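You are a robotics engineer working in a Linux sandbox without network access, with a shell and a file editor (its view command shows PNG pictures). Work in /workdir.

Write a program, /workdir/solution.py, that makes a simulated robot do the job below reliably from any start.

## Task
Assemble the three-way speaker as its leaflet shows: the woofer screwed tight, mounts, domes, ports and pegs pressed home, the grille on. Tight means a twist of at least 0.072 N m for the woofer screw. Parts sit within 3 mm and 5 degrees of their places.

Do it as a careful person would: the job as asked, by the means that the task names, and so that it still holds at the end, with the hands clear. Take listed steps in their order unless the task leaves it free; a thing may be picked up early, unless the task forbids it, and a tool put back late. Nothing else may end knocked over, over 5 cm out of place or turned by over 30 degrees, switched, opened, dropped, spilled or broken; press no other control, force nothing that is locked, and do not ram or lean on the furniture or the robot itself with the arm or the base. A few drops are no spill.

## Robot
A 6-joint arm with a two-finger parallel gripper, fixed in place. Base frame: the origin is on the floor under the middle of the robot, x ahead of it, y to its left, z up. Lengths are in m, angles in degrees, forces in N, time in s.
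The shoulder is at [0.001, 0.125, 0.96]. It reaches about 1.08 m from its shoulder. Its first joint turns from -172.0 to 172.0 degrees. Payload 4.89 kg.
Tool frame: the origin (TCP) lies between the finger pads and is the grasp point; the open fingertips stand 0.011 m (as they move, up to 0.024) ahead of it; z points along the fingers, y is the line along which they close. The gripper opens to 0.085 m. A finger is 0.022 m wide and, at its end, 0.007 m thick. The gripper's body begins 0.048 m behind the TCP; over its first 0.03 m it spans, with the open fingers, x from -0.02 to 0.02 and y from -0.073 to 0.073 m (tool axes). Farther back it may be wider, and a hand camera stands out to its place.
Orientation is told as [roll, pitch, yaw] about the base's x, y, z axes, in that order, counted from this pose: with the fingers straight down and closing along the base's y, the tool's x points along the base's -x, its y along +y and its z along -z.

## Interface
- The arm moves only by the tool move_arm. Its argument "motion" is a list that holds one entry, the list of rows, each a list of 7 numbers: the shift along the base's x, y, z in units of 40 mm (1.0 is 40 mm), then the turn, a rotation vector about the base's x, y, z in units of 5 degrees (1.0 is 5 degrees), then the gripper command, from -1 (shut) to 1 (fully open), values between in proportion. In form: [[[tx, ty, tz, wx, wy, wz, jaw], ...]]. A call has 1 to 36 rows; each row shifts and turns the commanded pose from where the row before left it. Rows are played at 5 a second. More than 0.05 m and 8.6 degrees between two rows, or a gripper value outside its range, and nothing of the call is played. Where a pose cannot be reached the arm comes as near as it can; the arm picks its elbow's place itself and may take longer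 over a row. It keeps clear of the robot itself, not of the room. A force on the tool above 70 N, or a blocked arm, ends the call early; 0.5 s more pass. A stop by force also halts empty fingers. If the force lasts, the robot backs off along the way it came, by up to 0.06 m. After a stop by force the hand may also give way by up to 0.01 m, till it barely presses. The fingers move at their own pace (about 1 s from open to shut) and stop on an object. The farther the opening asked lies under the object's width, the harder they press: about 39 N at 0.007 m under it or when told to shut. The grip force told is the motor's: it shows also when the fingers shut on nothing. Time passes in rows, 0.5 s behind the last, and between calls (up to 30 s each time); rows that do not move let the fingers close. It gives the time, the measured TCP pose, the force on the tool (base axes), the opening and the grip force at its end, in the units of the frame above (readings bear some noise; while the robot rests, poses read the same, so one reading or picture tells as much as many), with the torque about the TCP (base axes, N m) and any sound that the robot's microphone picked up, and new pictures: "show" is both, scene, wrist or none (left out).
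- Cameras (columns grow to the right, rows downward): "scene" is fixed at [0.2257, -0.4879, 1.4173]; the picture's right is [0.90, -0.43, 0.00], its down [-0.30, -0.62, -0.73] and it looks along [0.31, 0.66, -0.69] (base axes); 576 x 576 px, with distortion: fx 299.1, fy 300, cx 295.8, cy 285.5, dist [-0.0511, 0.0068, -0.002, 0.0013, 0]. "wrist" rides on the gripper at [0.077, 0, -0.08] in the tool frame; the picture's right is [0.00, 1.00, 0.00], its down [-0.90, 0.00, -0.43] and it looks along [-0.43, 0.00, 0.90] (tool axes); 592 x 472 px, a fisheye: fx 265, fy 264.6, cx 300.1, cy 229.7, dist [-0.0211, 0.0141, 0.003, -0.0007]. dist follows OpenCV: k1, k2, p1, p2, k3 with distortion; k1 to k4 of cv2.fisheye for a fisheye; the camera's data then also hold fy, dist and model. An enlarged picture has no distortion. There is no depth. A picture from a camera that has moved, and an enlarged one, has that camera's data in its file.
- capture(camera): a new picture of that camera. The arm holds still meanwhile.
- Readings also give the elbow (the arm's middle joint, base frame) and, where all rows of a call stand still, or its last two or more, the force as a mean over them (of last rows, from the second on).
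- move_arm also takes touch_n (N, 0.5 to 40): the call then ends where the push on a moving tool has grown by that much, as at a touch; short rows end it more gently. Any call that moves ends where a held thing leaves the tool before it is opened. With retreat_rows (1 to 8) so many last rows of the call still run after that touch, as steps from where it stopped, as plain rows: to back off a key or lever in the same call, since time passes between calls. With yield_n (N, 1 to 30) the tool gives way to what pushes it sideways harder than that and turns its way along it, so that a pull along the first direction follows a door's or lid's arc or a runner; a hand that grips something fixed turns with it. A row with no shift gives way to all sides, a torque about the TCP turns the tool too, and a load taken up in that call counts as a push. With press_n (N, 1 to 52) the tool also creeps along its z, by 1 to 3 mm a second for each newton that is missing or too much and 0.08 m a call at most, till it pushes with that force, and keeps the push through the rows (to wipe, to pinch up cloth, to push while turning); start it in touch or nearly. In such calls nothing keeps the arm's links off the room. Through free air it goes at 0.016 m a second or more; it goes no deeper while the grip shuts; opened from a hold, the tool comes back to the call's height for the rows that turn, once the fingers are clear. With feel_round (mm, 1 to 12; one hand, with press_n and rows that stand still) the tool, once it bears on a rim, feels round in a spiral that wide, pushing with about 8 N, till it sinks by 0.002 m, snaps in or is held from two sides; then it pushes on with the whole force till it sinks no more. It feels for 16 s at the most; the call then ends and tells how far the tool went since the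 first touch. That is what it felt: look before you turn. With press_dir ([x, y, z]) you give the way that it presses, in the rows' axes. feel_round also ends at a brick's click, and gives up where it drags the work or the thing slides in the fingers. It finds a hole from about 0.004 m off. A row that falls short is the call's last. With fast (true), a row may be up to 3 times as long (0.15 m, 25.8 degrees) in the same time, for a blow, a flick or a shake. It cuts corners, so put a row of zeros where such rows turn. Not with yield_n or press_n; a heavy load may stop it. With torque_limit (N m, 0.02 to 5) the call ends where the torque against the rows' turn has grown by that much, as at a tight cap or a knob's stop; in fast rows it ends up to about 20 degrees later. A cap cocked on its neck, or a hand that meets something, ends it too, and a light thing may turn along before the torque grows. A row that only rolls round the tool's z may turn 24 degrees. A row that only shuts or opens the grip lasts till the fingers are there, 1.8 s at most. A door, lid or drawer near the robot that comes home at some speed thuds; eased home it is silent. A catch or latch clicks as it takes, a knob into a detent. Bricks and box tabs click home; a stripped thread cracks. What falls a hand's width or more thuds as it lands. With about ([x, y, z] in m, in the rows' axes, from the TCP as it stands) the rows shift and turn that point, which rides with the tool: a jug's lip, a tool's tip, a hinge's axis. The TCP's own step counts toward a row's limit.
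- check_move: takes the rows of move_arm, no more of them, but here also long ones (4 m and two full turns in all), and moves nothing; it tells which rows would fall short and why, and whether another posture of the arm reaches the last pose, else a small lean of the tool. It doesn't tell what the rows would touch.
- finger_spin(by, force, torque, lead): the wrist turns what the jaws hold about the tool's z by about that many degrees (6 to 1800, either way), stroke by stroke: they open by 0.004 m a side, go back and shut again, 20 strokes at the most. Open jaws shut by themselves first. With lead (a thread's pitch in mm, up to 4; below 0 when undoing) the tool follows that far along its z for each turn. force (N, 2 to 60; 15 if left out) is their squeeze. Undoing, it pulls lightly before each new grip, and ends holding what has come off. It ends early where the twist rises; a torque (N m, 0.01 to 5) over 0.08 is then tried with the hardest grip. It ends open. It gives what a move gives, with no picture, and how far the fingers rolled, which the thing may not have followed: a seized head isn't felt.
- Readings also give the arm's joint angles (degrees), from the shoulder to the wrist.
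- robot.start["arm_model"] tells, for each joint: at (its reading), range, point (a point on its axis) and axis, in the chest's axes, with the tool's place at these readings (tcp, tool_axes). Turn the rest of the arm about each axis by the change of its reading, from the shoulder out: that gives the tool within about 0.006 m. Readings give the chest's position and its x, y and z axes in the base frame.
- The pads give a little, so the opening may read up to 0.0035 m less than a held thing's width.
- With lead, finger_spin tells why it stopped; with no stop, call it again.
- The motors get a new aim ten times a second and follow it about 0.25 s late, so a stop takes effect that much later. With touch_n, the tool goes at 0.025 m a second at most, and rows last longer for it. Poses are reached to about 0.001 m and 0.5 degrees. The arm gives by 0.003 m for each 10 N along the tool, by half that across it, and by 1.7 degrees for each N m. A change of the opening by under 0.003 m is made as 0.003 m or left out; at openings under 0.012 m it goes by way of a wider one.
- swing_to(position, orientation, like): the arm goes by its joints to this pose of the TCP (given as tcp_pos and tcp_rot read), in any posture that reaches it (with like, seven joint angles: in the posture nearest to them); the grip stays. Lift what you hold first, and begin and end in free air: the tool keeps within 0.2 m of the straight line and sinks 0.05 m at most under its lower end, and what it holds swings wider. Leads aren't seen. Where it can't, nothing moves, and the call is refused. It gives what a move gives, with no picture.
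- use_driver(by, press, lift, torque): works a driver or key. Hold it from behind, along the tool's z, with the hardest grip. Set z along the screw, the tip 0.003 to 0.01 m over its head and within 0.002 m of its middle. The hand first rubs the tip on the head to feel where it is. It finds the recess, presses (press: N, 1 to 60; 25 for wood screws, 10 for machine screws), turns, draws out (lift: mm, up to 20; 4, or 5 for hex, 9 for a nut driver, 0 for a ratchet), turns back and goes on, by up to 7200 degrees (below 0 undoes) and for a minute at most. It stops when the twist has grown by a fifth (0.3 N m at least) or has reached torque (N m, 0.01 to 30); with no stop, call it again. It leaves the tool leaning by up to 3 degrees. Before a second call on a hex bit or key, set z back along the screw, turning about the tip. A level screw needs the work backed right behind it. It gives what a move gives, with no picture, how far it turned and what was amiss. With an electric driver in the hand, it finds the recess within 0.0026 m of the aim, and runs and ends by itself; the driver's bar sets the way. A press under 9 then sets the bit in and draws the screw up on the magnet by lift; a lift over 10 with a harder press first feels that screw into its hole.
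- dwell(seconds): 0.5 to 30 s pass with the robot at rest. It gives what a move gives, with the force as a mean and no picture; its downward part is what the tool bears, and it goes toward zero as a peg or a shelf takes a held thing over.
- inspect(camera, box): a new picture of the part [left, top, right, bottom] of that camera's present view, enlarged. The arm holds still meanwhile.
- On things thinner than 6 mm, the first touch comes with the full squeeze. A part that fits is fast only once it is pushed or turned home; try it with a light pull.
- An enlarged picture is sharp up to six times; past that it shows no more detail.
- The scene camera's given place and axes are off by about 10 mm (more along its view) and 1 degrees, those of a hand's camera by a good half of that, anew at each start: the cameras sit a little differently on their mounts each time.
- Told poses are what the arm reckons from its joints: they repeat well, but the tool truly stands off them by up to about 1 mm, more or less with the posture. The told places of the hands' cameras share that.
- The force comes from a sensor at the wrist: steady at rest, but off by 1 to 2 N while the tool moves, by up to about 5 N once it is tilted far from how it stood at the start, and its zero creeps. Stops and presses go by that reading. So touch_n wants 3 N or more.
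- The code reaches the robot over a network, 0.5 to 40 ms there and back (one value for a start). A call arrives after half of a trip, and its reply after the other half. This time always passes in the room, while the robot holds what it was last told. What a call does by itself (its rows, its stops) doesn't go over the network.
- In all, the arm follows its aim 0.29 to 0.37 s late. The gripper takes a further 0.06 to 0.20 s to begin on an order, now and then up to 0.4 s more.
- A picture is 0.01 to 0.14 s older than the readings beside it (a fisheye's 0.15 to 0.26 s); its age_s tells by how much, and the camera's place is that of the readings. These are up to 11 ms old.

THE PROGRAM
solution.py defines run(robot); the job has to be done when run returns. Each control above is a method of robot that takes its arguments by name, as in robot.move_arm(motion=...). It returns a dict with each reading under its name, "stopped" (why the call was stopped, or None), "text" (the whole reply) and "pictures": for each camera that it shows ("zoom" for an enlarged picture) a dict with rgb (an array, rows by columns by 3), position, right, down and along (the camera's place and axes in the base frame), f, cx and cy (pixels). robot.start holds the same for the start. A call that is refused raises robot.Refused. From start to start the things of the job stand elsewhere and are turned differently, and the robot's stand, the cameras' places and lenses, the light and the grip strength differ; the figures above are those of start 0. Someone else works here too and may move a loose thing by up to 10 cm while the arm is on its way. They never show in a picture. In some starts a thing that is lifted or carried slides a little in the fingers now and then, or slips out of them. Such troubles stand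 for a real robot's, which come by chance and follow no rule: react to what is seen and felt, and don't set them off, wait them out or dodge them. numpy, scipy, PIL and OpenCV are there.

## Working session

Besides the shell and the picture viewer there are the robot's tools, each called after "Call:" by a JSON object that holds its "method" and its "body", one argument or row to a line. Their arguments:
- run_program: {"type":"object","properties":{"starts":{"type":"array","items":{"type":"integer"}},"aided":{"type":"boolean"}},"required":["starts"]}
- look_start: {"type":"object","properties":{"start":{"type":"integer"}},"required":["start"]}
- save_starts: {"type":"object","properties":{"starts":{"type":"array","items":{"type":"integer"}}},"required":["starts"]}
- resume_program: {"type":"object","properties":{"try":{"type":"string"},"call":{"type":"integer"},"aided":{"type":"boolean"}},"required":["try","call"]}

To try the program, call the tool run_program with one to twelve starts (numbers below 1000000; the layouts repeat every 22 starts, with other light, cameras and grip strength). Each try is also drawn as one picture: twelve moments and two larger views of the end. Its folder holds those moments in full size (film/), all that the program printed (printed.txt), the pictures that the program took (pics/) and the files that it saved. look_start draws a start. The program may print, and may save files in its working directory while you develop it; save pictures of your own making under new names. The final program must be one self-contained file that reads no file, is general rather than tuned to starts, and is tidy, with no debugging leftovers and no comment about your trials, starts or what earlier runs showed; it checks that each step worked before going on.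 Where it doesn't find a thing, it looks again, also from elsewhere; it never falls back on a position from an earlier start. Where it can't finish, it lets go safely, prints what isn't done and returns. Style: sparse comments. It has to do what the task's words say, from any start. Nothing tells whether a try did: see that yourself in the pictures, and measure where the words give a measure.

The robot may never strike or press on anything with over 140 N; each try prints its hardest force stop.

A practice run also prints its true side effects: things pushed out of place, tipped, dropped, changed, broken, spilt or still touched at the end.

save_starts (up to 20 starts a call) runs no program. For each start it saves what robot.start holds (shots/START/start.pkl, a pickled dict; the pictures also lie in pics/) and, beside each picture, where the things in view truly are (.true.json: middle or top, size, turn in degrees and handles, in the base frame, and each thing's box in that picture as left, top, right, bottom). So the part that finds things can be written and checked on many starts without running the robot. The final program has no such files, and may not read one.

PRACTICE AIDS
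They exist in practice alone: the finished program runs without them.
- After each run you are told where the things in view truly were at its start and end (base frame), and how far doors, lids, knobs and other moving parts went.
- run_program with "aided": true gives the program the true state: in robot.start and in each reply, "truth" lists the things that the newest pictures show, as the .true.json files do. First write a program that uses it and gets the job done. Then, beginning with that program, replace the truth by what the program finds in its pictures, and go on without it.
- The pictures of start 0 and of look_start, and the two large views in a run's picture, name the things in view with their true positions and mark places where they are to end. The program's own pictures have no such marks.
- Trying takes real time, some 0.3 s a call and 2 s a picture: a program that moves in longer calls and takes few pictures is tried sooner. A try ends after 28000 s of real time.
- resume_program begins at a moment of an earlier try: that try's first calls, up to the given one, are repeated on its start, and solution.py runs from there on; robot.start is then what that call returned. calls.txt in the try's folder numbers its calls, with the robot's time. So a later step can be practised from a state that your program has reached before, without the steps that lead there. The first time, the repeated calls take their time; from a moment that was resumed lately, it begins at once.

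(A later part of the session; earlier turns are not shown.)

```bash
cd /workdir && cat src/i_job.py
```

```text
# ---------------------------------------------------------------- looking over the bench

class Survey:
    """The first look round, from above everything that can stand on the bench."""
    HEADROOM = 0.285
    # The camera's place (outward, leftward, above the cabinet) and the side of the hand that it is turned to.
    STATIONS = [(-0.06, 0, 0.34, -40), (-0.08, -0.17, 0.32, -100), (-0.1, 0, 0.42, 180), (-0.22, 0, 0.32, 180),
                (-0.08, 0.17, 0.32, 100), (-0.06, 0, 0.34, 40)]

    def __init__(self, arm):
        self.arm, self.base = arm, arm.kinematics.base
        self.ceiling, self.wides, self.zooms = max(arm.T[2, 3], 1.05), [], []

    def visit(self, target, offset, side):
        arm, inward = self.arm, unit(level(self.base - target))
        for back in np.arange(0, 0.4, 0.02):
            eye = target + offset + back * inward
            tool = pose(axes(target - eye, heading(side - math.pi / 2)), eye) @ inverse(CAMERA_MOUNT)
            start, tool = (shifted(T, UP * max(self.ceiling - lowest_point(T, MAX_OPENING), 0)) for T in (arm.T, tool))
            if arm.kinematics.solve(tool)[1]:
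                arm.glide(arm.kinematics.path([arm.T, start, tool]))
                return True
        return False

    def record(self, target, offset, side):
        if self.visit(target, offset, side):
            self.wides.append(self.arm.wide())
            self.zooms.append(self.arm.zoom(target, 0.175))

    def spot_cabinet(self, view):
        self.arm.lens.tint = mat_tint([{"rgb": view.rgb}])
        for guess, quality in cabinet_poses(view)[:3]:
            if quality > 0.4:
                zoom = self.arm.zoom(apply(guess, UP * CABINET.shape.height), 0.2)
                T, quality = max((fit(CABINET.shape, guess @ spun(half_turn), [zoom], on_plane(0.004, 0.02, 0.008))
                                  for half_turn in (0, math.pi)), key=second)
                if quality > 0.65:
                    return T
        return None

    def find_cabinet(self):
        T, ahead = self.spot_cabinet(self.arm.wide()), azimuth(self.arm.T[:3, 3] - self.base)
        for bearing in ahead + vec(0, 30, -30, 60, -60, 15, -15, 90, -90) * DEGREE:
            way = heading(bearing)
            if T is None and self.visit(self.base + 0.8 * way - 0.2 * UP, 0.5 * UP - 0.28 * way, bearing + math.pi):
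                T = self.spot_cabinet(self.arm.wide())
        if T is None:
            raise Trouble("the cabinet was not found")
        return T

    def run(self):
        T = self.find_cabinet()
        self.ceiling = T[2, 3] + self.HEADROOM
        top = apply(T, UP * CABINET.shape.height)
        ahead = azimuth(top - self.base)
        for out, left, up, side in self.STATIONS:
            self.record(top, turn(UP * ahead) @ vec(out, left, up), ahead + side * DEGREE)
        self.arm.lens.tint = mat_tint([{"rgb": view.rgb} for view in self.wides])
        T = calibrate(self.zooms + self.wides, CABINET.shape, T, 0.012)
        bench = Bench(Thing(CABINET, T), self.base, self.wides)
        for tile in bench.tiles():
            way, far = unit(level(tile - self.base)), norm(level(tile - self.base)) > 0.8
            offset, side = (UP * 0.43, 35) if far else (UP * 0.41 - 0.06 * way, 180)
            self.record(tile, offset, azimuth(way) + side * DEGREE)
        views = self.zooms + self.wides
        bench = Bench(Thing(CABINET, calibrate(views, CABINET.shape, T, 0.003)), self.base, self.wides)
        bench.detect([GRILLE, *BLOCKS], views)
        bench.detect(PARTS, views)
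        bench.carve(views)
        return bench, views


# ---------------------------------------------------------------- the job

class Job:
    TRIES = 12

    def __init__(self, robot):
        self.arm = Arm(robot)
        self.bench = self.planner = None
        self.held = self.grasp = self.G = None
        self.last_seen, self.refuted, self.cabinet_checked = [], [], False

    # Getting about and looking

    def cargo(self):
        """The things to leave out of clearance checks, and the points of what is held in the tool's frame."""
        if not self.held:
            return (), None
        skin = self.held.kind.shape.skin
        return [self.held], apply(inverse(self.G), skin[::len(skin) // 300 + 1])

    def travel(self, B, opening=None):
        arm = self.arm
        opening = arm.opening if opening is None else opening
        arm.grip(min(opening, arm.opening))
        upright = self.G[2, :3] if self.held and self.held.kind.shape.symmetry else None
        arm.glide(self.planner.route(arm.T, B, round(arm.width, 3), *self.cargo(), upright))
        arm.grip(opening)

    def face(self, target, distance, opening=None, unlike=()):
        """Brings the camera to where it has a clear view of the target."""
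        width = round(self.arm.width, 3) if opening is None else opening
        self.travel(self.planner.viewpoint(target, distance, self.arm.T, width, *self.cargo(), unlike), opening)

    def survey(self):
        self.bench, views = Survey(self.arm).run()
        self.planner = Planner(self.arm.kinematics, self.bench)
        DEBUG("survey", [(t.kind.name, t.centre) for t in self.bench.things], self.arm.lens.correction[:3, 3])
        self.gauge_height(views)

    def gauge_height(self, views):
        """Touches the cabinet's top, and brings the camera into agreement with the fingertips."""
        arm, bench, opening = self.arm, self.bench, 0.02
        spots = apply(bench.cabinet.T, [(0.015, y, CABINET.shape.height) for y in (0.056, -0.056)])
        tool = self.planner.bearing(spun(SPINS, spots[:, None]).reshape(-1, 4, 4), opening, arm.T)
        self.travel(shifted(tool, UP * 0.05), opening)
        views = [*views, arm.wide(), arm.zoom(bench.cabinet.centre + UP * 0.038, 0.13)]
        left = arm.lower(shifted(tool, -UP * 0.009), 4, gently=(0.014, 0.0))
        height = lowest_point(arm.T, opening) - CABINET.shape.height
        arm.shift(UP * 0.05)
        if not left or abs(height - bench.top) > 0.007:
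            raise Trouble("the cabinet's top was not felt where it was seen")
        T = calibrate(views, CABINET.shape, bench.cabinet.T, 0.003, height)
        DEBUG("height", height - bench.top, arm.lens.correction[:3, 3] * 1000, rotvec_of(arm.lens.correction[:3, :3]) / DEGREE, arm.lens.gain, arm.lens.mount[:3, 3] * 1000)
        for thing in bench.things:
            thing.T, thing.views = shifted(thing.T, UP * (height - bench.top)), []
        bench.cabinet.T, bench.top = T, height

    def look_over(self, place, distance):
        """Pictures of a patch of the bench."""
        target = level(place) + UP * (self.bench.board_under(place[None])[0] + 0.01)
        for distance in (distance, distance + 0.1):
            with suppress(Trouble):
                self.face(target, distance, MAX_OPENING)
                break
        return [self.arm.zoom(target, 0.15), self.arm.wide()]

    def close_up(self, thing, margin):
        radius = 1.5 * thing.kind.shape.radius + margin
        return self.arm.wide() if thing.kind is GRILLE else self.arm.zoom(thing.centre, radius)

    def verify(self, thing):
        """Looks at a thing from three sides; gives the pictures, or none if it is not there."""
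        centre, views = thing.centre, []
        for _ in range(3):
            with suppress(Trouble):
                self.face(centre, 0.19 + 1.2 * thing.kind.shape.radius, unlike=[view.eye for view in views])
                views.append(self.close_up(thing, 0.025))
        if len(views) > 1 and self.bench.fit_anyhow(thing, views):
            return views
        self.bench.things.remove(thing)
        self.refuted.append(centre)
        return []

    def adopt(self, candidates, count):
        """Verifies so many of the likeliest candidates, till one turns out to be there."""
        for thing, _ in sorted(candidates, key=second, reverse=True):
            radius = 0.006 + 0.3 * min(thing.kind.shape.radius, 0.04)
            if count and all(norm(level(thing.centre - centre)) > radius for centre in self.refuted):
                count -= 1
                self.bench.things.append(thing)
                if self.verify(thing):
                    self.bench.unclutter([thing])
                    return True
        return False

    def look_for(self, kind, places, origin):
        """Looks at one place after the other until a missing part shows; then at what might be one, however it lies."""
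        bench, suspects = self.bench, []
        for place in places if bench.missing(kind) else ():
            views = self.look_over(place, 0.4 if kind is GRILLE else 0.3)
            if self.adopt(bench.matches(kind, views), 2):
                return True
            suspects += [(thing, score - 2 * min(norm(level(thing.centre - origin)), 0.15))
                         for thing, score in bench.suspects(kind, views)]
        return self.adopt(suspects, 3 + len(places) // 3)

    def review(self, place):
        """Finds the loose parts round a place anew if they have been moved."""
        bench, views = self.bench, self.look_over(place, 0.33)
        for thing in [thing for kind in PARTS for thing in bench.loose(kind)]:
            shown = bench.best_views(thing, views, 1)
            if shown and norm(thing.centre - place) < 0.14 + thing.kind.shape.radius:
                if bench.refit(thing, shown, 0.0015, 0.02)[1] < (0.18 if thing.kind is SCREW else 0.35):
                    DEBUG("review: gone", thing.kind.name, thing.centre)
                    bench.things.remove(thing)
        bench.detect(PARTS, views)

    def search(self, kind):
        """Looks for a lost part where it was last seen, and over the whole bench if no other is at hand."""
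        bench, places, self.last_seen, self.refuted = self.bench, self.last_seen, [], []
        origin = [bench.cabinet.centre, *places][-1]
        self.look_for(kind, places, origin)
        tiles = sorted(bench.tiles(), key=lambda tile: norm(tile - origin))
        if not bench.loose(kind) and not self.look_for(kind, [*tiles, bench.cabinet.centre], origin):
            raise Trouble(f"no loose {kind.name} was found", tries=4)

    def forget(self, thing):
        self.bench.things.remove(thing)
        self.last_seen.append(thing.centre)

    def examine(self, thing, earlier=()):
        """Corrects the pose of a loose thing from where the camera is."""
        views = [self.close_up(thing, 0.012), *earlier]
        T, quality = self.bench.refit(thing, views, 0.002, min(0.08, 0.004 / thing.kind.shape.radius), afresh=True)
        DEBUG.fit("examine", thing, T, quality, views)
        if quality < (0.24 if thing.kind is SCREW else 0.42):
            self.forget(thing)
            raise Trouble(f"the {thing.kind.name} is not where it was")
        thing.T = T

    def register(self, views):
        """Corrects the cabinet's pose from close pictures of it and of the woofer in it."""
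        bench, before = self.bench, self.bench.cabinet.T
        woofers = [woofer for woofer in bench.seated(WOOFER) if bench.seated(SCREW) or self.held]
        group = Group([(thing.kind.shape, inverse(before) @ thing.T) for thing in [bench.cabinet, *woofers]])
        covers = [thing for thing in bench.things if thing.seat is not None or thing is self.held]
        for slide in (0.001, 0.004):
            T, quality = fit(group, before, views, on_plane(slide, 5 * slide, 0.0007), covers)
            DEBUG.fit("register", bench.cabinet, T, quality, views, shape=group)
            if quality > 0.55:
                bench.move_cabinet(T)
                return
        if not self.cabinet_checked and (quality < 0.35 or gap(T, before)[0] > 0.0015):
            self.refind_cabinet()
            self.cabinet_checked = gap(bench.cabinet.T, before)[0] < 0.0015
            raise Trouble("the cabinet was not made out")

    def refind_cabinet(self):
        bench = self.bench
        self.arm.shift(UP * 0.04)
        self.face(bench.cabinet.centre + UP * 0.04, 0.34)
        view, before, fits = self.arm.wide(), bench.cabinet.T, []
        seen = sorted(sightings(CABINET, 0, view, lambda spots: np.full(spots.shape[:-1], bench.top)), key=second)
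        for T in [before] + [T @ spun(half_turn) for T, _ in seen[-3:] for half_turn in (0, math.pi)]:
            bench.move_cabinet(T)
            covers = [thing for thing in bench.things if thing.seat is not None or thing is self.held]
            fits.append(fit(CABINET.shape, T, [view], on_plane(0.008, 0.05, 0.001), covers))
        T, quality = max(fits, key=second)
        bench.move_cabinet(T if quality > 0.5 else before)

    def regauge(self, views):
        """Finds how the held thing sits in the fingers."""
        thing, tool = self.held, self.arm.T
        shape, closing = thing.kind.shape, tool[:3, 1]
        thing.T = tool @ inverse(self.G)
        ray, grip = unit(thing.centre - views[0].eye), apply(thing.T, UP * thing.kind.grips[0][0])
        across = unit(np.cross(closing, ray))
        fits = []
        for doubt, (slide, swing) in enumerate(((0.001, 0.008), (0.0015, 0.05), (0.004, 0.22))):
            depth = slide * (0.15 if thing.kind is SCREW else 1)
            twists = freedoms([across * slide, ray * depth, closing * 0.0004],
                              [closing * swing, across * 0.02, ray * 0.02])
            T, quality = fit(shape, thing.T, views, twists, self.bench.neighbours(thing), grip)
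            DEBUG.fit("regauge", thing, T, quality, views)
            fits.append((T, quality - 0.06 * doubt))
            if quality > 0.75:
                break
        T, quality = max(fits, key=second)
        if quality < (0.25 if thing.kind is SCREW else 0.4):
            self.park()
            raise Trouble(f"the {thing.kind.name} was not made out in the fingers")
        thing.T, self.G = T, inverse(T) @ tool

    def study(self, kind, seat):
        """Close pictures of a seat, which correct the poses of the cabinet and of what is held."""
        mouth = apply(self.bench.cabinet.T, seat + UP * kind.travel)
        views = [self.arm.wide() if kind is GRILLE else self.arm.zoom(mouth + UP * 0.01, 0.1)]
        if kind.shape.width < 0.02:
            views.insert(0, self.arm.zoom(mouth + UP * (0.008 + kind.shape.height / 3), 0.025 + kind.shape.height / 2))
        if self.held:
            self.regauge(views)
        self.register(views)
        return views

    def sight(self, thing):
        """Looks at a part in its hole; gives how far it stands above its seat, or None if it is not there."""
        kind, bench = thing.kind, self.bench
        views = self.study(kind, thing.seat)
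        cabinet, play = bench.cabinet.T, 0.06 if kind is PEG else np.clip(0.001 / kind.shape.radius, 0.02, 0.03)
        mouth = apply(cabinet, thing.seat + UP * kind.travel)
        twists = on_plane(0.0005, 0.01, 0.003, np.eye(3)[:2] * play)
        upright = cabinet @ pose(axes(UP, cabinet[:3, :3].T @ thing.T[:3, 0]), thing.seat)
        T, quality = thing.T, 0.0
< truncated lines 288-293 >
... "rise", round(rise * 1000, 2), "astray", round(astray * 1000, 2), "tilt", (inverse(cabinet) @ T)[:2, 2] / DEGREE)
        highest = kind.travel - (0.0025 if kind is PEG else 0.0005)
        if quality < (0.3 if kind is SCREW else 0.42) or astray > 0.0025 or not -0.003 < rise < highest:
            return None
        thing.T = T
        return rise

    def confirm(self, thing):
        rise = self.sight(thing)
        if rise is None:
            self.face(thing.centre + UP * thing.kind.shape.height / 2, 0.12 + thing.kind.shape.radius,
                      unlike=[self.eye])
            rise = self.sight(thing)
        if rise is None:
            self.forget(thing)
            raise Trouble(f"the {thing.kind.name} is not in its place")
        return rise

    @property
    def eye(self):
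        return (self.arm.T @ self.arm.lens.mount)[:3, 3]

    # Taking and putting down

    def pick(self, thing, seat, patience):
        """Takes a thing for this seat; gives the pose in which to put it down on the way, if any."""
        arm, earlier = self.arm, []
        if self.bench.perched(thing):
            place, earlier = thing.centre, self.verify(thing)[-1:]
            if not earlier:
                self.last_seen.append(place)
                raise Trouble(f"the {thing.kind.name} is not where it was")
        for _ in range(3):
            plan, direct = self.planner.course(thing, seat, arm.T, patience)
            if not plan:
                self.dislodge(thing)
                raise Trouble(f"the {thing.kind.name} could not be taken where it was")
            DEBUG("plan", thing.kind.name, "direct", direct, DEBUG.plan(plan))
            (grasp, _, thing.T), before = plan[0], plan[0][2]
            self.grasp = grasp
            self.travel(shifted(before @ grasp.G, HOVER * way_out(before @ grasp.G)), grasp.opening)
            self.examine(thing, earlier)
            shift, angle = gap(before, thing.T)
            if shift < 0.004 and angle < 0.12:
                break
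        else:
            raise Trouble(f"the {thing.kind.name} does not lie still")
        tool = thing.T @ grasp.G
        way, air = way_out(tool), lowest_point(tool, grasp.opening) - self.bench.top
        to_bench = thing.kind is SCREW and air < 0.001
        left = arm.lower(shifted(tool, -UP * 0.0015 * to_bench), 4, way)
        if left > 0.0035:
            arm.shift(way * 0.03)
            self.review(thing.centre)
            raise Trouble(f"the fingers met something over the {thing.kind.name}")
        miss = tool[:3, :3].T @ (arm.T[:3, 3] - tool[:3, 3] if not (to_bench and left) else
                                 level(arm.T[:3, 3] - tool[:3, 3]) - UP * air)
        arm.grip(0.0)
        DEBUG("grip", thing.kind.name, "width", arm.width, "miss", miss * 1000, "left", left * 1000, "air", air * 1000)
        if not direct and 0.003 < arm.width < grasp.width - 0.0036:
            grasp = Grasp(grasp.G, arm.width, grasp.opening, 0)
        if abs(arm.width - grasp.width) > 0.0036:
            arm.grip(grasp.opening)
            arm.shift(way * HOVER)
            self.forget(thing)
            raise Trouble(f"the {thing.kind.name} was not gripped")
        self.held, self.grasp, self.G = thing, grasp, grasp.G @ pose(position=miss * (1, 0, 1))
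        arm.shift(way * HOVER)
        return None if direct else plan[2]

    def dislodge(self, thing):
        """Looks closer at a thing that the fingers cannot get at, and pushes it clear if that is still so."""
        arm, eyes = self.arm, []
        for _ in range(2):
            self.face(thing.centre, 0.2, unlike=eyes)
            self.examine(thing)
            self.bench.trim(arm.zoom(thing.centre, 0.1))
            eyes.append(self.eye)
        if not self.planner.picks(thing, arm.T, awkward=True):
            start, end = self.planner.shove(thing, arm.T)
            self.travel(shifted(start, UP * HOVER), 0.0)
            if not arm.lower(start, 4):
                arm.move(straight(start, end, 0.004), touch_n=6)
            arm.shift(UP * HOVER)
            thing.T = shifted(thing.T, (end - start)[:3, 3])
            self.forget(thing)

    def release(self, rise):
        arm, thing = self.arm, self.held
        thing.T, self.held = arm.T @ inverse(self.G), None
        arm.grip(self.grasp.opening)
        arm.shift(way_out(arm.T) * rise)

    def put_down(self, T):
        thing, tool = self.held, T @ self.G
        self.travel(shifted(tool, way_out(tool) * 0.03))
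        self.arm.lower(shifted(tool, -UP * 0.002), 4, way_out(tool))
        self.release(0.05)
        thing.T = shifted(T, UP * (self.bench.top + 0.0005 - apply(T, thing.kind.shape.skin)[:, 2].min()))

    def park(self):
        thing = self.held
        plan = self.planner.relay(thing, [(Grasp(self.G, self.grasp.width, self.grasp.opening, 0), 0, thing.T)])
        plan = plan or self.planner.relay(thing, [(self.grasp, 0, thing.T)])
        if not plan:
            raise Trouble(f"there is no place to put the {thing.kind.name} down")
        self.put_down(plan[2])

    def fetch(self, kind, seat):
        """Takes a part so that it can be put into its seat, by way of a better place where need be."""
        thing = self.choose(kind, seat)
        for patience in (0.6, 2.0, 9.0):
            target = self.pick(thing, seat, patience)
            if target is None:
                return
            self.put_down(target)
        raise Trouble(f"the {kind.name} cannot be brought to its place")

    def choose(self, kind, seat):
        """The loose part that is easiest to bring to this seat; those that may roll go first."""
        def rank(thing):
            plan = self.planner.direct(thing, seat, self.arm.T)
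            cost = plan[1] if plan else 20 if self.planner.picks(thing, self.arm.T) else 40
            return cost - 200 * (thing.centre[2] - self.bench.top)

        loose = self.bench.loose(kind)
        return min(loose, key=rank) if len(loose) > 1 else loose[0]

    # Fitting

    def insert(self, seat):
        """Puts the held part into its hole and lets go."""
        arm, bench, thing = self.arm, self.bench, self.held
        kind = thing.kind
        plan = self.planner.transfer(thing, [(self.grasp, 0, thing.T)], *self.planner.seatings(kind, seat))
        if not plan:
            self.park()
            raise Trouble(f"the {kind.name} has to be taken anew")
        goal = inverse(bench.cabinet.T) @ plan[2]
        mouth = seat[2] + kind.travel - goal[2, 3]
        if kind is SCREW:
            holes = apply(inverse(bench.cabinet.T) @ bench.seated(WOOFER)[0].T, Woofer.HOLES)
            goal = shifted(goal, 0.6 * level(min(holes - seat, key=norm)))

        def tool(rise):
            return shifted(bench.cabinet.T @ goal, UP * rise) @ self.G

        def depth():
            return mouth - (arm.T - tool(0))[2, 3]

        for feeling_radius in (3, 4, 5):
            self.travel(tool(mouth + 0.018))
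            self.study(kind, seat)
            shift, angle = gap(self.G, self.grasp.G)
            if angle > 0.15 or shift > 0.006:
                self.grasp = Grasp(self.G, self.grasp.width, self.grasp.opening, 0)
                raise Trouble(f"the {kind.name} slid in the fingers")
            if kind is WOOFER and arm.lower(tool(0.003), 6) == 0:
                self.study(kind, seat)
            beyond = 0.004 if kind is PEG else 0.001 if kind.release == (0.0,) else 0.0
            arm.lower(tool(-beyond), 6, gently=(mouth + beyond + 0.003, mouth - 0.008))
            DEBUG("insert", kind.name, "depth", depth() * 1000, "of", mouth * 1000, "off", (arm.T - tool(0))[:3, 3] * 1000, arm.reply["ft_force"])
            deep_enough = depth() > (kind.entry if kind is PEG else mouth - 0.0015)
            doubt = 0.0 if deep_enough or arm.feel(6 if kind is SCREW else 10, feeling_radius) else 0.005
            DEBUG("felt", depth() * 1000, "off", (arm.T - tool(0))[:3, 3] * 1000, gap(arm.T, tool(0))[1] / DEGREE, doubt) if not deep_enough else None
            if depth() > kind.entry + doubt:
                if kind is PEG:
                    arm.lower(shifted(arm.aim, -UP * 0.014), 12, gently=(0.014, 0.0))
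                    DEBUG("driven", depth() * 1000, arm.reply["ft_force"], arm.reply.get("heard"))
                self.release(0.025 + kind.shape.height / 3)
                thing.seat = seat
                return thing
            arm.shift(UP * (depth() + 0.016))
        self.park()
        raise Trouble(f"the {kind.name} does not go into its hole")

    def press(self, thing):
        """Presses a part home with the fingertips; a peg's pin is gripped first, which sets the peg upright."""
        arm, bench, kind = self.arm, self.bench, thing.kind
        height, opening = kind.straddle
        for force in (15, 30) if kind is GRILLE else (36, 48):
            local = inverse(bench.cabinet.T) @ thing.T
            rise, lean = max(local[2, 3] - thing.seat[2], 0), level(local[:3, 2]) * (kind is PEG)
            frames = bench.cabinet.T @ pose(position=thing.seat + UP * height) @ symmetries(kind.shape)
            askew = 60 * np.abs(symmetries(kind.shape)[:, :3, 0] @ lean)
            goal = inverse(bench.cabinet.T) @ self.planner.bearing(frames, opening, arm.T, [thing], askew)
            self.travel(shifted(bench.cabinet.T @ goal, UP * (rise + kind.shape.height - height + 0.012)), opening)
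            self.study(kind, thing.seat)
            arm.lower(shifted(bench.cabinet.T @ goal, UP * (rise + 0.003 * (kind is PEG))), 6, gently=(0.003, 0.0))
            arm.grip(0.0 if kind is PEG else opening)
            snapped = arm.push(force)
            arm.grip(opening)
            arm.shift(UP * 0.035)
            if snapped:
                thing.T = shifted(thing.T, -UP * rise)
                DEBUG.later_look(self, thing)
                return
            rise = self.confirm(thing)
            if rise < 0.0014 and kind is GRILLE:
                return
        if rise > (0.0024 if kind is GRILLE else 0.0014):
            raise Trouble(f"the {kind.name} does not go home")

    def tighten(self, screw):
        arm, bench, opening = self.arm, self.bench, Ratchet.OPENING
        foot = apply(bench.cabinet.T, screw.seat + UP * SCREW.travel)
        start, sweep = self.planner.stroke(screw, foot, opening)
        self.travel(shifted(start, UP * 0.025), opening)
        self.confirm(screw)
        DEBUG("tighten: sweep", sweep / DEGREE, "lean", angle_between(start[:3, 2], -UP) / DEGREE)
        moved = apply(bench.cabinet.T, screw.seat + UP * SCREW.travel) - foot
        start, foot = shifted(start, moved), foot + moved
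        self.travel(shifted(start, UP * 0.025), opening)
        tight = 0 < arm.lower(shifted(start, -UP * 0.005), 4, gently=(0.008, 0.0)) < 0.007
        DEBUG("floor", (arm.T - start)[:3, 3] * 1000, arm.reply["ft_force"])
        tight = tight and Ratchet(arm, shifted(start, UP * (arm.T - start)[2, 3]), foot).tighten(sweep)
        arm.grip(opening)
        arm.shift(UP * 0.025)
        screw.T = bench.cabinet.T @ pose(position=screw.seat + UP * (0 if tight else 0.002))
        if self.confirm(screw) > 0.001 or not tight:
            raise Trouble("the screw is not tight")

    def align_woofer(self, woofer):
        """Makes sure that the screws can pass through the woofer's frame into their holes."""
        holes = apply(inverse(self.bench.cabinet.T) @ woofer.T, Woofer.HOLES)[:, :2]
        worst = max(norm(holes - vec(*hole) / 1000).min() for hole in SCREW_HOLES)
        DEBUG("woofer holes", worst * 1000)
        if worst > 0.0009:
            woofer.seat = None
            raise Trouble("the woofer's holes are not over the cabinet's")

    # The steps

    def recover(self):
        arm = self.arm
        if self.grasp:
            self.planner.spurned.append(self.grasp)
        if self.held and abs(arm.width - self.grasp.width) > min(0.004, self.grasp.width / 2):
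            self.held.T = arm.T @ inverse(self.G)
            self.forget(self.held)
            self.held = None
            arm.grip(self.grasp.opening)

    def persist(self, step, *arguments):
        tries = self.TRIES
        while tries > 0:
            try:
                return step(*arguments)
            except Trouble as trouble:
                tries -= trouble.tries
                print(f"{trouble}; trying again" if tries > 0 else trouble)
                DEBUG("TROUBLE", trouble)
                self.recover()
        raise Trouble("giving up")

    def place(self, kind, seat):
        """Sees to it that a part stands in this seat's hole; gives that part."""
        thing = next((thing for thing in self.bench.seated(kind) if thing.seat is seat), None)
        if not thing and not self.held:
            self.search(kind)
            thing = next((thing for thing in self.bench.loose(kind) if self.bench.stands_in(thing, seat)), None)
        if thing:
            thing.seat = seat
        else:
            if not self.held:
                self.fetch(kind, seat)
            thing = self.insert(seat)
            thing.T = self.bench.cabinet.T @ pose(position=seat + UP * (0.0045 if kind is SCREW else 0.002)) @ pose(
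                axes(UP, self.bench.cabinet.T[:3, :3].T @ thing.T[:3, 0]))
            self.confirm(thing)
            if kind is WOOFER:
                self.align_woofer(thing)
        return thing

    def steps(self):
        """(what it achieves, action, kind, seat) in the leaflet's order."""
        def screw_down(kind, seat):
            self.tighten(self.place(kind, seat))

        def press_home(kind, seat):
            self.press(self.place(kind, seat))

        stages = [("seated", self.place, WOOFER), ("set in", self.place, SCREW), ("tight", screw_down, SCREW)]
        stages += [("home", press_home, kind) for kind in (*MOUNTS, *DOMES, PORT, PEG, GRILLE)]
        seats = {kind: list(np.array(kind.seats) / 1000) for kind in PARTS}
        return [(f"{kind.name}{f' {k + 1}' if kind.count > 1 else ''} {state}", action, kind, seat)
                for state, action, kind in stages for k, seat in enumerate(seats[kind])]

    def withdraw(self):
        if self.held:
            self.park()
        if self.planner:
            self.face(self.bench.cabinet.centre, 0.4)

    def work(self, steps):
        try:
            if not self.bench:
                self.persist(self.survey)
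            while steps:
                DEBUG("=====", steps[0][0])
                self.cabinet_checked, self.grasp, self.planner.spurned = False, None, []
                self.persist(*steps[0][1:])
                steps.pop(0)
                DEBUG.checkpoint(self, steps)
            print("The speaker is assembled.")
        except (Trouble, self.arm.robot.Refused):
            print("Not done:", ", ".join(step[0] for step in steps))
        with suppress(Trouble, self.arm.robot.Refused):
            self.withdraw()


def run(robot):
    job = Job(robot)
    DEBUG.begin(job)
    job.work(job.steps())
```

```bash
cd /workdir && cat src/f_bench.py
```

```text
# ---------------------------------------------------------------- what is on the bench

def grid(xs, ys, zs):
    return np.stack(np.meshgrid(xs, ys, zs, indexing="ij"), -1)


@cache
def templates(kind, rest):
    """The cell size, the height of the outline, and (yaw, kernel) of a kind seen from above."""
    shape, T = kind.shape, kind.rests[rest]
    lying = abs(T[2, 2]) < 0.7
    cell, margin = np.clip(shape.radius / 12, 0.001, 0.004), max(0.003, 0.1 * min(shape.width, 0.1))
    span = np.arange(-int((shape.radius + margin) / cell), int((shape.radius + margin) / cell) + 1) * cell
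    skin, middle = apply(T, shape.skin), apply(T, shape.middle)
    spread = norm(skin[:, :2] - middle[:2])
    height = middle[2] if lying else skin[spread > 0.85 * spread.max(), 2].max()
    period, steps = (2 * math.pi, 20) if lying else (2 * math.pi / max(shape.symmetry, 1), 1)
    if shape.symmetry:
        steps = int(period * shape.radius / 0.018) + 1
    levels = np.linspace(0, 2 * middle[2], 13) if isinstance(shape, Lathe) else [height - 0.001]
    points, kernels = grid(span, span, levels), []
    for yaw in np.arange(steps) * period / steps:
        distance = shape.distance(apply(inverse(spun(yaw) @ shifted(T, -level(middle))), points)).min(-1)
        inside, around = distance <= 0.0002, (distance > cell / 2) & (distance < margin + cell / 2)
        kernels.append((yaw, (inside / inside.sum() - around / around.sum()).astype(np.float32)))
    return cell, height, kernels


def landing(eye, points, height):
    """Where the lines of sight through these points meet a level plane."""
    return eye + (points - eye) * ((eye[2] - height) / np.maximum(eye[2] - points[..., 2:], 1e-6))


def sightings(kind, rest, view, support, overhang=None):
    """(pose, score) of the places where a picture looks like this kind resting on the support."""
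    cell, height, kernels = templates(kind, rest)
    below = view.eye[2] - support(view.eye[None])[0]
    middle = view.eye + view.camera[:3, 2] * below / max(-view.camera[2, 2], 0.4)
    extent = min(400 * view.pixel_size(middle), 0.8)
    span = np.linspace(-extent, extent, 40)
    coarse = grid(middle[0] + span, middle[1] + span, middle[2:]).reshape(-1, 3)
    coarse = coarse[view.sees(coarse)]
    if not len(coarse):
        return []
    low, high = coarse.min(0) - kind.shape.radius, coarse.max(0) + kind.shape.radius
    spots = grid(np.arange(low[0], high[0], cell), np.arange(low[1], high[1], cell), [0.0])[:, :, 0]
    spots[..., 2] = support(spots)
    image = view.shows(kind.colour, spots + UP * height)
    if image.sum() < 0.3 * (kernels[0][1] > 0).sum():
        return []
    floor = image * overhang(view, spots + UP * height) if overhang else 0 * image
    scores = np.array([cv2.filter2D(image - floor, -1, kernel, borderType=cv2.BORDER_CONSTANT)
                       + (0.55 * cv2.filter2D(floor, -1, np.maximum(kernel, 0)) if floor.any() else 0)
                       for _, kernel in kernels])
    best, which = scores.max(0), scores.argmax(0)
    peaks = np.argwhere((best > 0.15) & (best >= ndimage.maximum_filter(best, len(kernels[0][1]) // 3 | 1)))
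    T = shifted(kind.rests[rest], -level(apply(kind.rests[rest], kind.shape.middle)))
    return [(spun(kernels[which[i, j]][0], spots[i, j]) @ T, best[i, j]) for i, j in peaks]


def cabinet_poses(view):
    """(pose, quality) of what may be the cabinet, at whatever height the bench is, best first."""
    seen = [entry for height in np.arange(0.6, 0.9, 0.03)
            for entry in sightings(CABINET, 0, view, lambda spots: np.full(spots.shape[:-1], height))]
    fits = [fit(CABINET.shape, T @ spun(half_turn), [view], on_plane(0.01, 0.05, 0.02))
            for T, _ in sorted(seen, key=second, reverse=True)[:8] for half_turn in (0, math.pi)]
    return sorted(fits, key=second, reverse=True)


def share_of(material, points, views):
    return float(np.median([view.shows(material, points).sum() / max(view.sees(points).sum(), 1) for view in views]))


def match_colour(thing, views, twists):
    """The pose near the thing's own at which the most of it has its colour in all the pictures."""
    arms, random = thing.skin[::len(thing.skin) // 80 + 1] - thing.centre, np.random.default_rng(0)
    states = np.zeros((1, len(twists)))
    for scatter in (1, 0.5, 0.25, 0.12):
        states = np.repeat(states, 600 // len(states), 0)
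        states = states + scatter * random.normal(size=states.shape)
        moves = states @ twists
        points = apply(pose(turn(moves[:, 3:]), thing.centre + moves[:, :3]), arms)
        score = sum(np.where(view.sees(points), view.shows(thing.kind.colour, points), 0.7).mean(1) for view in views)
        states = states[np.argsort(0.004 * dot(states, states) - score)[:15]]
    return twisted(thing.T, states[0] @ twists, thing.centre)


class Bench:
    """The bench top, the things on it that are recognised, and the space that the others may fill."""
    CELL, SPAN, TALLEST = 0.006, 0.78, 0.33
    ORIGIN = vec(-SPAN, -0.06, 0)

    def __init__(self, cabinet, base, views):
        self.cabinet, self.things, self.base, self.top = cabinet, [cabinet], base, cabinet.T[2, 3]
        span = np.arange(-0.9, 0.9, 0.01)
        spots = grid(cabinet.T[0, 3] + span, cabinet.T[1, 3] + span, [self.top])[:, :, 0]
        votes = sum(view.shows("mat", spots) for view in views)
        labels, _ = ndimage.label(ndimage.binary_opening(votes > 1.5, np.ones((3, 3))))
        mat = spots[labels == np.bincount(labels[labels > 0]).argmax()]
        corners = cv2.boxPoints(cv2.minAreaRect(mat[:, :2].astype(np.float32)))
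        along = max(corners[1] - corners[0], corners[2] - corners[1], key=norm)
        back = unit(vec(-along[1], along[0], 0))
        back *= np.sign(back @ (cabinet.centre - base))
        front, rear = np.percentile((mat - cabinet.T[:3, 3]) @ back, [0.1, 99.9])
        self.frame = pose(axes(UP, np.cross(back, UP)), cabinet.T[:3, 3] + back * front)
        self.depth = rear - front
        size = vec(self.SPAN, self.depth + 0.03, self.TALLEST + 0.06) - self.ORIGIN
        self.filled, self.field = np.zeros(np.ceil(size / self.CELL).astype(int), bool), None

    def centres(self, cells):
        """The places of cells of the clutter's grid, given by their flat indices."""
        return apply(self.frame, self.ORIGIN + self.CELL * np.column_stack(np.unravel_index(cells, self.filled.shape)))

    def move_cabinet(self, T):
        change = T @ inverse(self.cabinet.T)
        for thing in self.things:
            if thing.seat is not None or thing is self.cabinet:
                thing.T = change @ thing.T

    def holds(self, points, margin=0.0):
        local = apply(inverse(self.frame), points)
        return (local[..., 1] > margin) & (local[..., 1] < self.depth - margin) & (np.abs(local[..., 0]) < self.SPAN)

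    def overhang(self, view, points):
        """Which of the points are seen against the floor."""
        return apply(inverse(self.frame), landing(view.eye, points, self.top))[..., 1] < 0.003

    def spots(self, pitch, margin=0.0):
        """A grid over the bench top."""
        local = grid(np.arange(-self.SPAN, self.SPAN, pitch), np.arange(margin, self.depth - margin, pitch), [0.0])
        return apply(self.frame, local.reshape(-1, 3))

    def tiles(self):
        """The middles of patches that together cover the bench round the cabinet, in an order to visit them."""
        spots = self.spots(0.01)
        spots = spots[(norm(spots - self.cabinet.centre) < 0.6) & (norm(level(spots - self.base)) < 1.08)]
        tiles, _ = kmeans2(spots, len(spots) // 500 + 1, 30, minit="++", seed=1)
        bearings = wrap(azimuth(tiles - self.base) - azimuth(self.cabinet.centre - self.base))
        return list(tiles[np.argsort(np.where(norm(level(tiles - self.base)) > 0.8, bearings, 9 - bearings))])

    def seated(self, kind):
        return [thing for thing in self.things if thing.kind is kind and thing.seat is not None]

    def loose(self, kind):
        return [thing for thing in self.things if thing.kind is kind and thing.seat is None]

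    def board_under(self, points, skip=None):
        """The height of the bench, or of the board, under these points."""
        heights = np.full(points.shape[:-1], self.top)
        for thing in self.things:
            if isinstance(thing.kind.shape, Board) and thing is not skip:
                x, y, _ = np.moveaxis(np.abs(apply(inverse(thing.T), points)), -1, 0)
                over = (x < thing.kind.shape.half[0]) & (y < thing.kind.shape.half[1])
                heights[over] = np.maximum(heights[over], thing.T[2, 3] + thing.kind.shape.height)
        return heights

    def look_through(self, view, points, *images):
        """Which points are seen against the bench, which against the bare mat, and the images' values there."""
        mat = cv2.erode((view.colour("mat") > 127).astype(np.uint8), np.ones((2, 2), np.uint8))
        layers = np.dstack([view.clear, mat, *images]).astype(np.float32)
        clear, mat, *values = lookup(layers, np.round(view.project(points))).T
        behind, seen = landing(view.eye, points, self.top), (clear > 0) & (points[:, 2] < view.eye[2])
        told = seen & (apply(inverse(self.frame), behind)[:, 1] > 0.015)
        return told, seen & (mat > 0) & self.holds(behind, -0.02), *values

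    def carve(self, views):
        """Keeps as clutter the space through which no picture shows the mat or a recognised thing."""
        filled = np.zeros_like(self.filled)
        filled[..., :round(self.TALLEST / self.CELL)] = True
        balance = np.zeros(filled.shape, np.int8)
        for view in views:
            known = np.zeros(view.clear.shape, np.float32)
            for thing in sorted(self.things, key=lambda thing: thing.centre[2]):
                if view.sees(thing.skin).any():
                    view.cover(known, thing.skin, float(thing.skin[:, 2].max()))
            known = cv2.dilate(known, np.ones((5, 5), np.uint8))
            for cells in np.array_split(np.flatnonzero(filled), filled.sum() // 100000 + 1):
                points = self.centres(cells)
                told, empty, height = self.look_through(view, points, known)
                balance.flat[cells] += np.where(height > 0, -1 * (points[:, 2] > height), 1).astype(np.int8) * told
                filled.flat[cells] = ~empty
        filled &= balance >= 2
        footprint = ndimage.binary_opening(filled[..., 1:3].all(-1), np.ones((2, 2)))
        labels, _ = ndimage.label(filled & ndimage.binary_dilation(footprint)[..., None])
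        self.filled = (labels > 0) & np.isin(labels, labels[footprint, 1])
        self.measure_clutter()

    def trim(self, view):
        """Drops the clutter through which a picture shows the mat."""
        self.filled[self.filled.copy()] = ~self.look_through(view, self.centres(np.flatnonzero(self.filled)))[1]
        self.measure_clutter()

    def unclutter(self, things):
        """Drops the small heaps of clutter that have turned out to be these things."""
        labels, _ = ndimage.label(self.filled)
        spots = self.centres(np.flatnonzero(self.filled))
        away = np.min([norm(level(spots - thing.centre)) - thing.kind.shape.radius for thing in things], 0)
        self.filled &= np.isin(labels, labels[self.filled][away > 0.03])
        self.measure_clutter()

    def measure_clutter(self):
        """Works out the distance to the clutter, and to the wall behind the bench, for every cell."""
        self.filled[:, int((self.depth - self.ORIGIN[1]) / self.CELL) + 1:] = True
        self.field = ((ndimage.distance_transform_edt(~self.filled) - 0.5) * self.CELL).astype(np.float32)

    def clearance(self, points, radii, skip=(), cap=0.02):
        """For each row of balls, the least gap to the clutter and the things; the bench top is left out."""
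        index = (apply(inverse(self.frame), points).reshape(-1, 3) - self.ORIGIN) / self.CELL
        gaps = ndimage.map_coordinates(self.field, index.T, order=1, mode="nearest")
        radii = np.broadcast_to(radii, points.shape[:-1]).ravel()
        gaps = np.minimum(gaps + np.maximum(-index[:, 1], 0) * self.CELL - radii, cap)
        flat = points.reshape(-1, 3)
        low = np.flatnonzero(flat[:, 2] - radii < self.top + 0.14)
        spots, reach = flat[low].astype(np.float32), (radii[low] + cap).astype(np.float32)
        for thing in self.things:
            if thing not in skip:
                offsets = spots - thing.centre.astype(np.float32)
                near = low[np.einsum("ij,ij->i", offsets, offsets) < (reach + thing.kind.shape.radius) ** 2]
                gaps[near] = np.minimum(gaps[near], thing.distance(flat[near]) - radii[near])
        return gaps.reshape(points.shape[:-1]).min(-1)

    def best_views(self, thing, views, count=3):
        others = [other for other in self.things if other is not thing]
        probes = thing.skin[::max(len(thing.kind.shape.skin) // 24, 1)]
        ranked = []
        for view in views:
            shown = view.sees(probes)
            for other in others if shown.any() else ():
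                shown &= other.unhidden(probes + UP * 0.002, view.eye)
            if shown.mean() > 0.4:
                ranked.append((view.pixel_size(thing.centre) / shown.mean() ** 2, len(ranked), view))
        return [view for cost, _, view in sorted(ranked)[:count] if cost < 3 * min(ranked)[0]]

    def neighbours(self, thing, margin=0.0):
        return [other for other in self.things if other is not thing
                and norm(other.centre - thing.centre) < other.kind.shape.radius + thing.kind.shape.radius + margin]

    def perched(self, thing):
        return thing.lying and self.board_under(thing.skin, thing).max() > self.top + 0.005

    def refit(self, thing, views, slide, spin, afresh=False):
        """Fits a resting thing to the pictures; gives its pose and the share of its outline that was found."""
        shape, starts, perched = thing.kind.shape, [thing.T], self.perched(thing)
        twists = on_plane(slide, spin if thing.lying or shape.symmetry else 1e-6, 1e-6)
        wider = on_plane(0.15 * shape.radius, 0.15, 1e-6)
        ray, across = unit(views[0].eye - thing.centre), unit(np.cross(UP, thing.T[:3, 2]))
        if perched:
            twists = np.vstack([twists, freedoms([ray * 0.0015], [across * 0.08])])
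            wider = np.vstack([wider, freedoms([ray * 0.008], [across * 0.25])])
        elif afresh and shape.width > 0.02:
            twists = np.vstack([twists, freedoms([ray * 0.001])])
        if afresh and thing.lying:
            starts.append(match_colour(thing, views, wider))
            if perched:
                flat = align(thing.T[:3, 2], level(thing.T[:3, 2]) + UP * thing.kind.rests[0][2, 2])
                low = landing(views[0].eye, thing.centre, self.top + apply(thing.kind.rests[0], shape.middle)[2])
                starts.append(shifted(swivelled(thing.T, flat, thing.centre), low - thing.centre))
            for T in starts[:]:
                on_bench = apply(T, shape.skin)[:, 2].max() < self.top + shape.width + 0.002
                end_for_end = turn(math.pi * (UP if on_bench else unit(UP - T[:3, 2] * T[2, 2])))
                starts.append(swivelled(T, end_for_end, apply(T, shape.middle)))
        T, quality = max((fit(shape, T, views, twists, self.neighbours(thing, 0.06)) for T in starts), key=second)
        sunk = max(self.top - apply(T, shape.skin)[:, 2].min(), 0) if perched else (thing.T - T)[2, 3]
        return shifted(T, ray * sunk / max(ray[2], 0.5)), quality

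    def evidence(self, thing, views):
        """The share of a thing that stands out from what bears it, is not hidden, and has its colour."""
        points, shares = thing.skin[::len(thing.kind.shape.skin) // 100 + 1], []
        for view in views:
            shown = points[:, 2] > self.board_under(points, thing).min() + 0.0015
            for other in self.neighbours(thing):
                shown &= other.unhidden(points, view.eye)
            shares.append(np.mean(shown * view.shows(thing.kind.colour, points)))
        return np.median(shares)

    def settle(self, thing):
        """Brings a thing that is nearly in one of its rests right into it; tells whether it was."""
        axis, support = thing.T[:3, 2], self.board_under(thing.centre[None], thing)[0]
        for rest in thing.kind.rests:
            way = unit(level(axis)) * norm(rest[:2, 2]) + UP * rest[2, 2]
            rise = support + apply(rest, thing.kind.shape.middle)[2] - thing.centre[2]
            if angle_between(axis, way) < 0.1 and abs(rise) < 0.002:
                thing.T = shifted(swivelled(thing.T, align(axis, way), thing.centre), UP * rise)
                return True
        return False

    def fit_anyhow(self, thing, views):
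        """Finds how a thing lies, whichever way that is, in pictures from several sides; tells whether it is there."""
        kind, shape, others = thing.kind, thing.kind.shape, self.neighbours(thing, 0.06)
        swing, flips = (1.2, (0, math.pi)) if isinstance(shape, Lathe) else (0.15, (0,))
        twists = freedoms(np.eye(3) * min(0.3 * shape.radius, 0.012), np.eye(3) * min(0.3, 0.015 / shape.radius))

        def refined(T, doubt, flip):
            T = swivelled(T, turn(flip * T[:3, 0]), apply(T, shape.middle))
            thing.T, quality = fit(shape, T, views, doubt * twists, others)
            quality *= (1 + 0.1 * self.settle(thing)) * (1 - 0.6 * self.overlaps(thing))
            return thing.T, quality * ramp(self.evidence(thing, views), 0.04, 0.16)

        turns = turn(swing * np.random.default_rng(0).normal(size=(14, 3)))
        starts = [thing.T] + [match_colour(Thing(kind, T), views, freedoms(np.eye(3) * 0.01, np.eye(3) * swing / 4))
                              for T in swivelled(thing.T, turns, thing.centre)]
        starts += [spun(azimuth(thing.T[:3, 0]), thing.centre - shape.middle - UP * depth)
                   for depth in np.linspace(0, kind.travel, 4)]
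        fits = [refined(T, 0.6, flip) for T, flip in product(starts, flips)]
        for doubt in (1, 0.5, 0.2):
            fits += [refined(T, doubt, flip) for (T, _), flip in product(sorted(fits, key=second)[-5:], flips)]
        thing.T, quality = max(fits, key=second)
        DEBUG.fit("anyhow", thing, thing.T, quality, views, "axis", thing.T[:3, 2], "at", apply(inverse(self.cabinet.T), thing.centre) * 1000, "evidence", self.evidence(thing, views), "mat", self.footing(thing, views))
        on_mat = kind is SCREW and thing.centre[2] < self.top + 0.015 and self.footing(thing, views) > 0.55
        return quality > (0.28 if on_mat else 0.48)

    def stands_in(self, thing, seat):
        """Whether a turned part stands well in this seat's hole."""
        T, kind = inverse(self.cabinet.T) @ thing.T, thing.kind
        astray = norm(apply(inverse(T), seat + UP * kind.travel)[:2])
        depth = seat[2] + kind.travel - T[2, 3]
        return isinstance(kind.shape, Lathe) and T[2, 2] > 0.98 and astray < 0.0025 and depth > kind.entry + 0.001

    def footing(self, thing, views):
        """How much of what surrounds a thing is the mat or a board."""
        around = thing.centre + 1.15 * thing.kind.shape.radius * heading(np.arange(0, 6.28, 0.2))
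        on_board = np.mean(self.board_under(around, thing) > self.top + 0.005)
        return max(share_of("mat", around, views), on_board * self.perched(thing))

    def overlaps(self, thing):
        return any((other.distance(thing.skin) < -0.002).mean() > 0.12 or norm(other.centre - thing.centre) < 0.006
                   for other in self.neighbours(thing))

    def in_line(self, thing, view):
        """Whether a picture shows a known thing of the same kind just there."""
        ray = unit(thing.centre - view.eye)
        return any(norm(np.cross(other.centre - view.eye, ray)) < 0.4 * thing.kind.shape.radius
                   for other in self.things if other.kind is thing.kind)

    def missing(self, kind):
        return kind.count - sum(thing.kind is kind for thing in self.things)

    def glimpses(self, kind, rests, views, least):
        """(pose, score, view) where the pictures look like a kind in one of these rests, likeliest first."""
        return sorted(((T, score, view) for view in views if (view.fisheye is None) == (kind.shape.width < 0.03)
                       for rest in rests for T, score in sightings(kind, rest, view, self.board_under, self.overhang)
                       if score > least), key=second, reverse=True)

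    def matches(self, kind, views):
        """(thing, score) for the places where the pictures show a kind resting as it is laid out."""
        small, radius = kind.shape.width < 0.03, kind.shape.radius
        least_quality, least_footing = (0.18, 0.55) if kind is SCREW else (0.42, 0.1)
        least_likeness = 0.65 if isinstance(kind.shape, Lathe) and not small else 0.3
        tried, budget = [], 2 * self.missing(kind) + 5
        for T, score, view in self.glimpses(kind, [0], views, 0.3):
            thing = Thing(kind, T)
            if (any(norm(thing.centre - centre) < 0.7 * radius for centre in tried)
                    or not self.holds(thing.centre, -0.01) or self.footing(thing, [view]) < least_footing
                    or self.overlaps(thing)):
                continue
            thing.views = [view] + [other for other in self.best_views(thing, views) if other is not view][:2]
            slide, spin = 0.0008 + 0.03 * radius, min(0.1, 0.005 / radius)
            thing.T, quality = self.refit(thing, thing.views, slide, spin)
            if thing.lying and quality > 0.12 and share_of(kind.colour, thing.skin, thing.views) > 0.2:
                thing.T, quality = self.refit(thing, thing.views, slide, spin, afresh=True)
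            footing, remote = self.footing(thing, thing.views), max(norm(thing.centre - self.cabinet.centre) - 0.5, 0)
            likeness = share_of(kind.colour, thing.skin, thing.views)
            DEBUG.detail(kind.name, thing.centre, round(score, 2), round(quality, 2), round(footing, 2), round(likeness, 2))
            if (quality > least_quality and footing > least_footing and likeness > least_likeness
                    and not self.in_line(thing, view)):
                yield thing, score + quality - (1 - footing) * (kind is SCREW) - 2 * remote
            tried.append(thing.centre)
            budget -= 1
            if not budget:
                return

    def suspects(self, kind, views):
        """(thing, score) where the pictures show a kind's colour and no known thing of that kind accounts for it."""
        for T, score, view in self.glimpses(kind, range(len(kind.rests)), views, 0.15):
            thing = Thing(kind, T)
            borne = self.board_under(thing.centre[None])[0] > self.top or self.footing(thing, [view]) > 0.3
            if borne and self.holds(thing.centre, -0.01) and not self.in_line(thing, view):
                yield thing, score

    def detect(self, kinds, views):
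        """Adds the best matches of these kinds to the things, as far as any are missing."""
        found = [entry for kind in kinds if self.missing(kind) for entry in self.matches(kind, views)]
        for thing, _ in sorted(found, key=second, reverse=True):
            if self.missing(thing.kind) and not self.overlaps(thing):
                self.things.append(thing)
```

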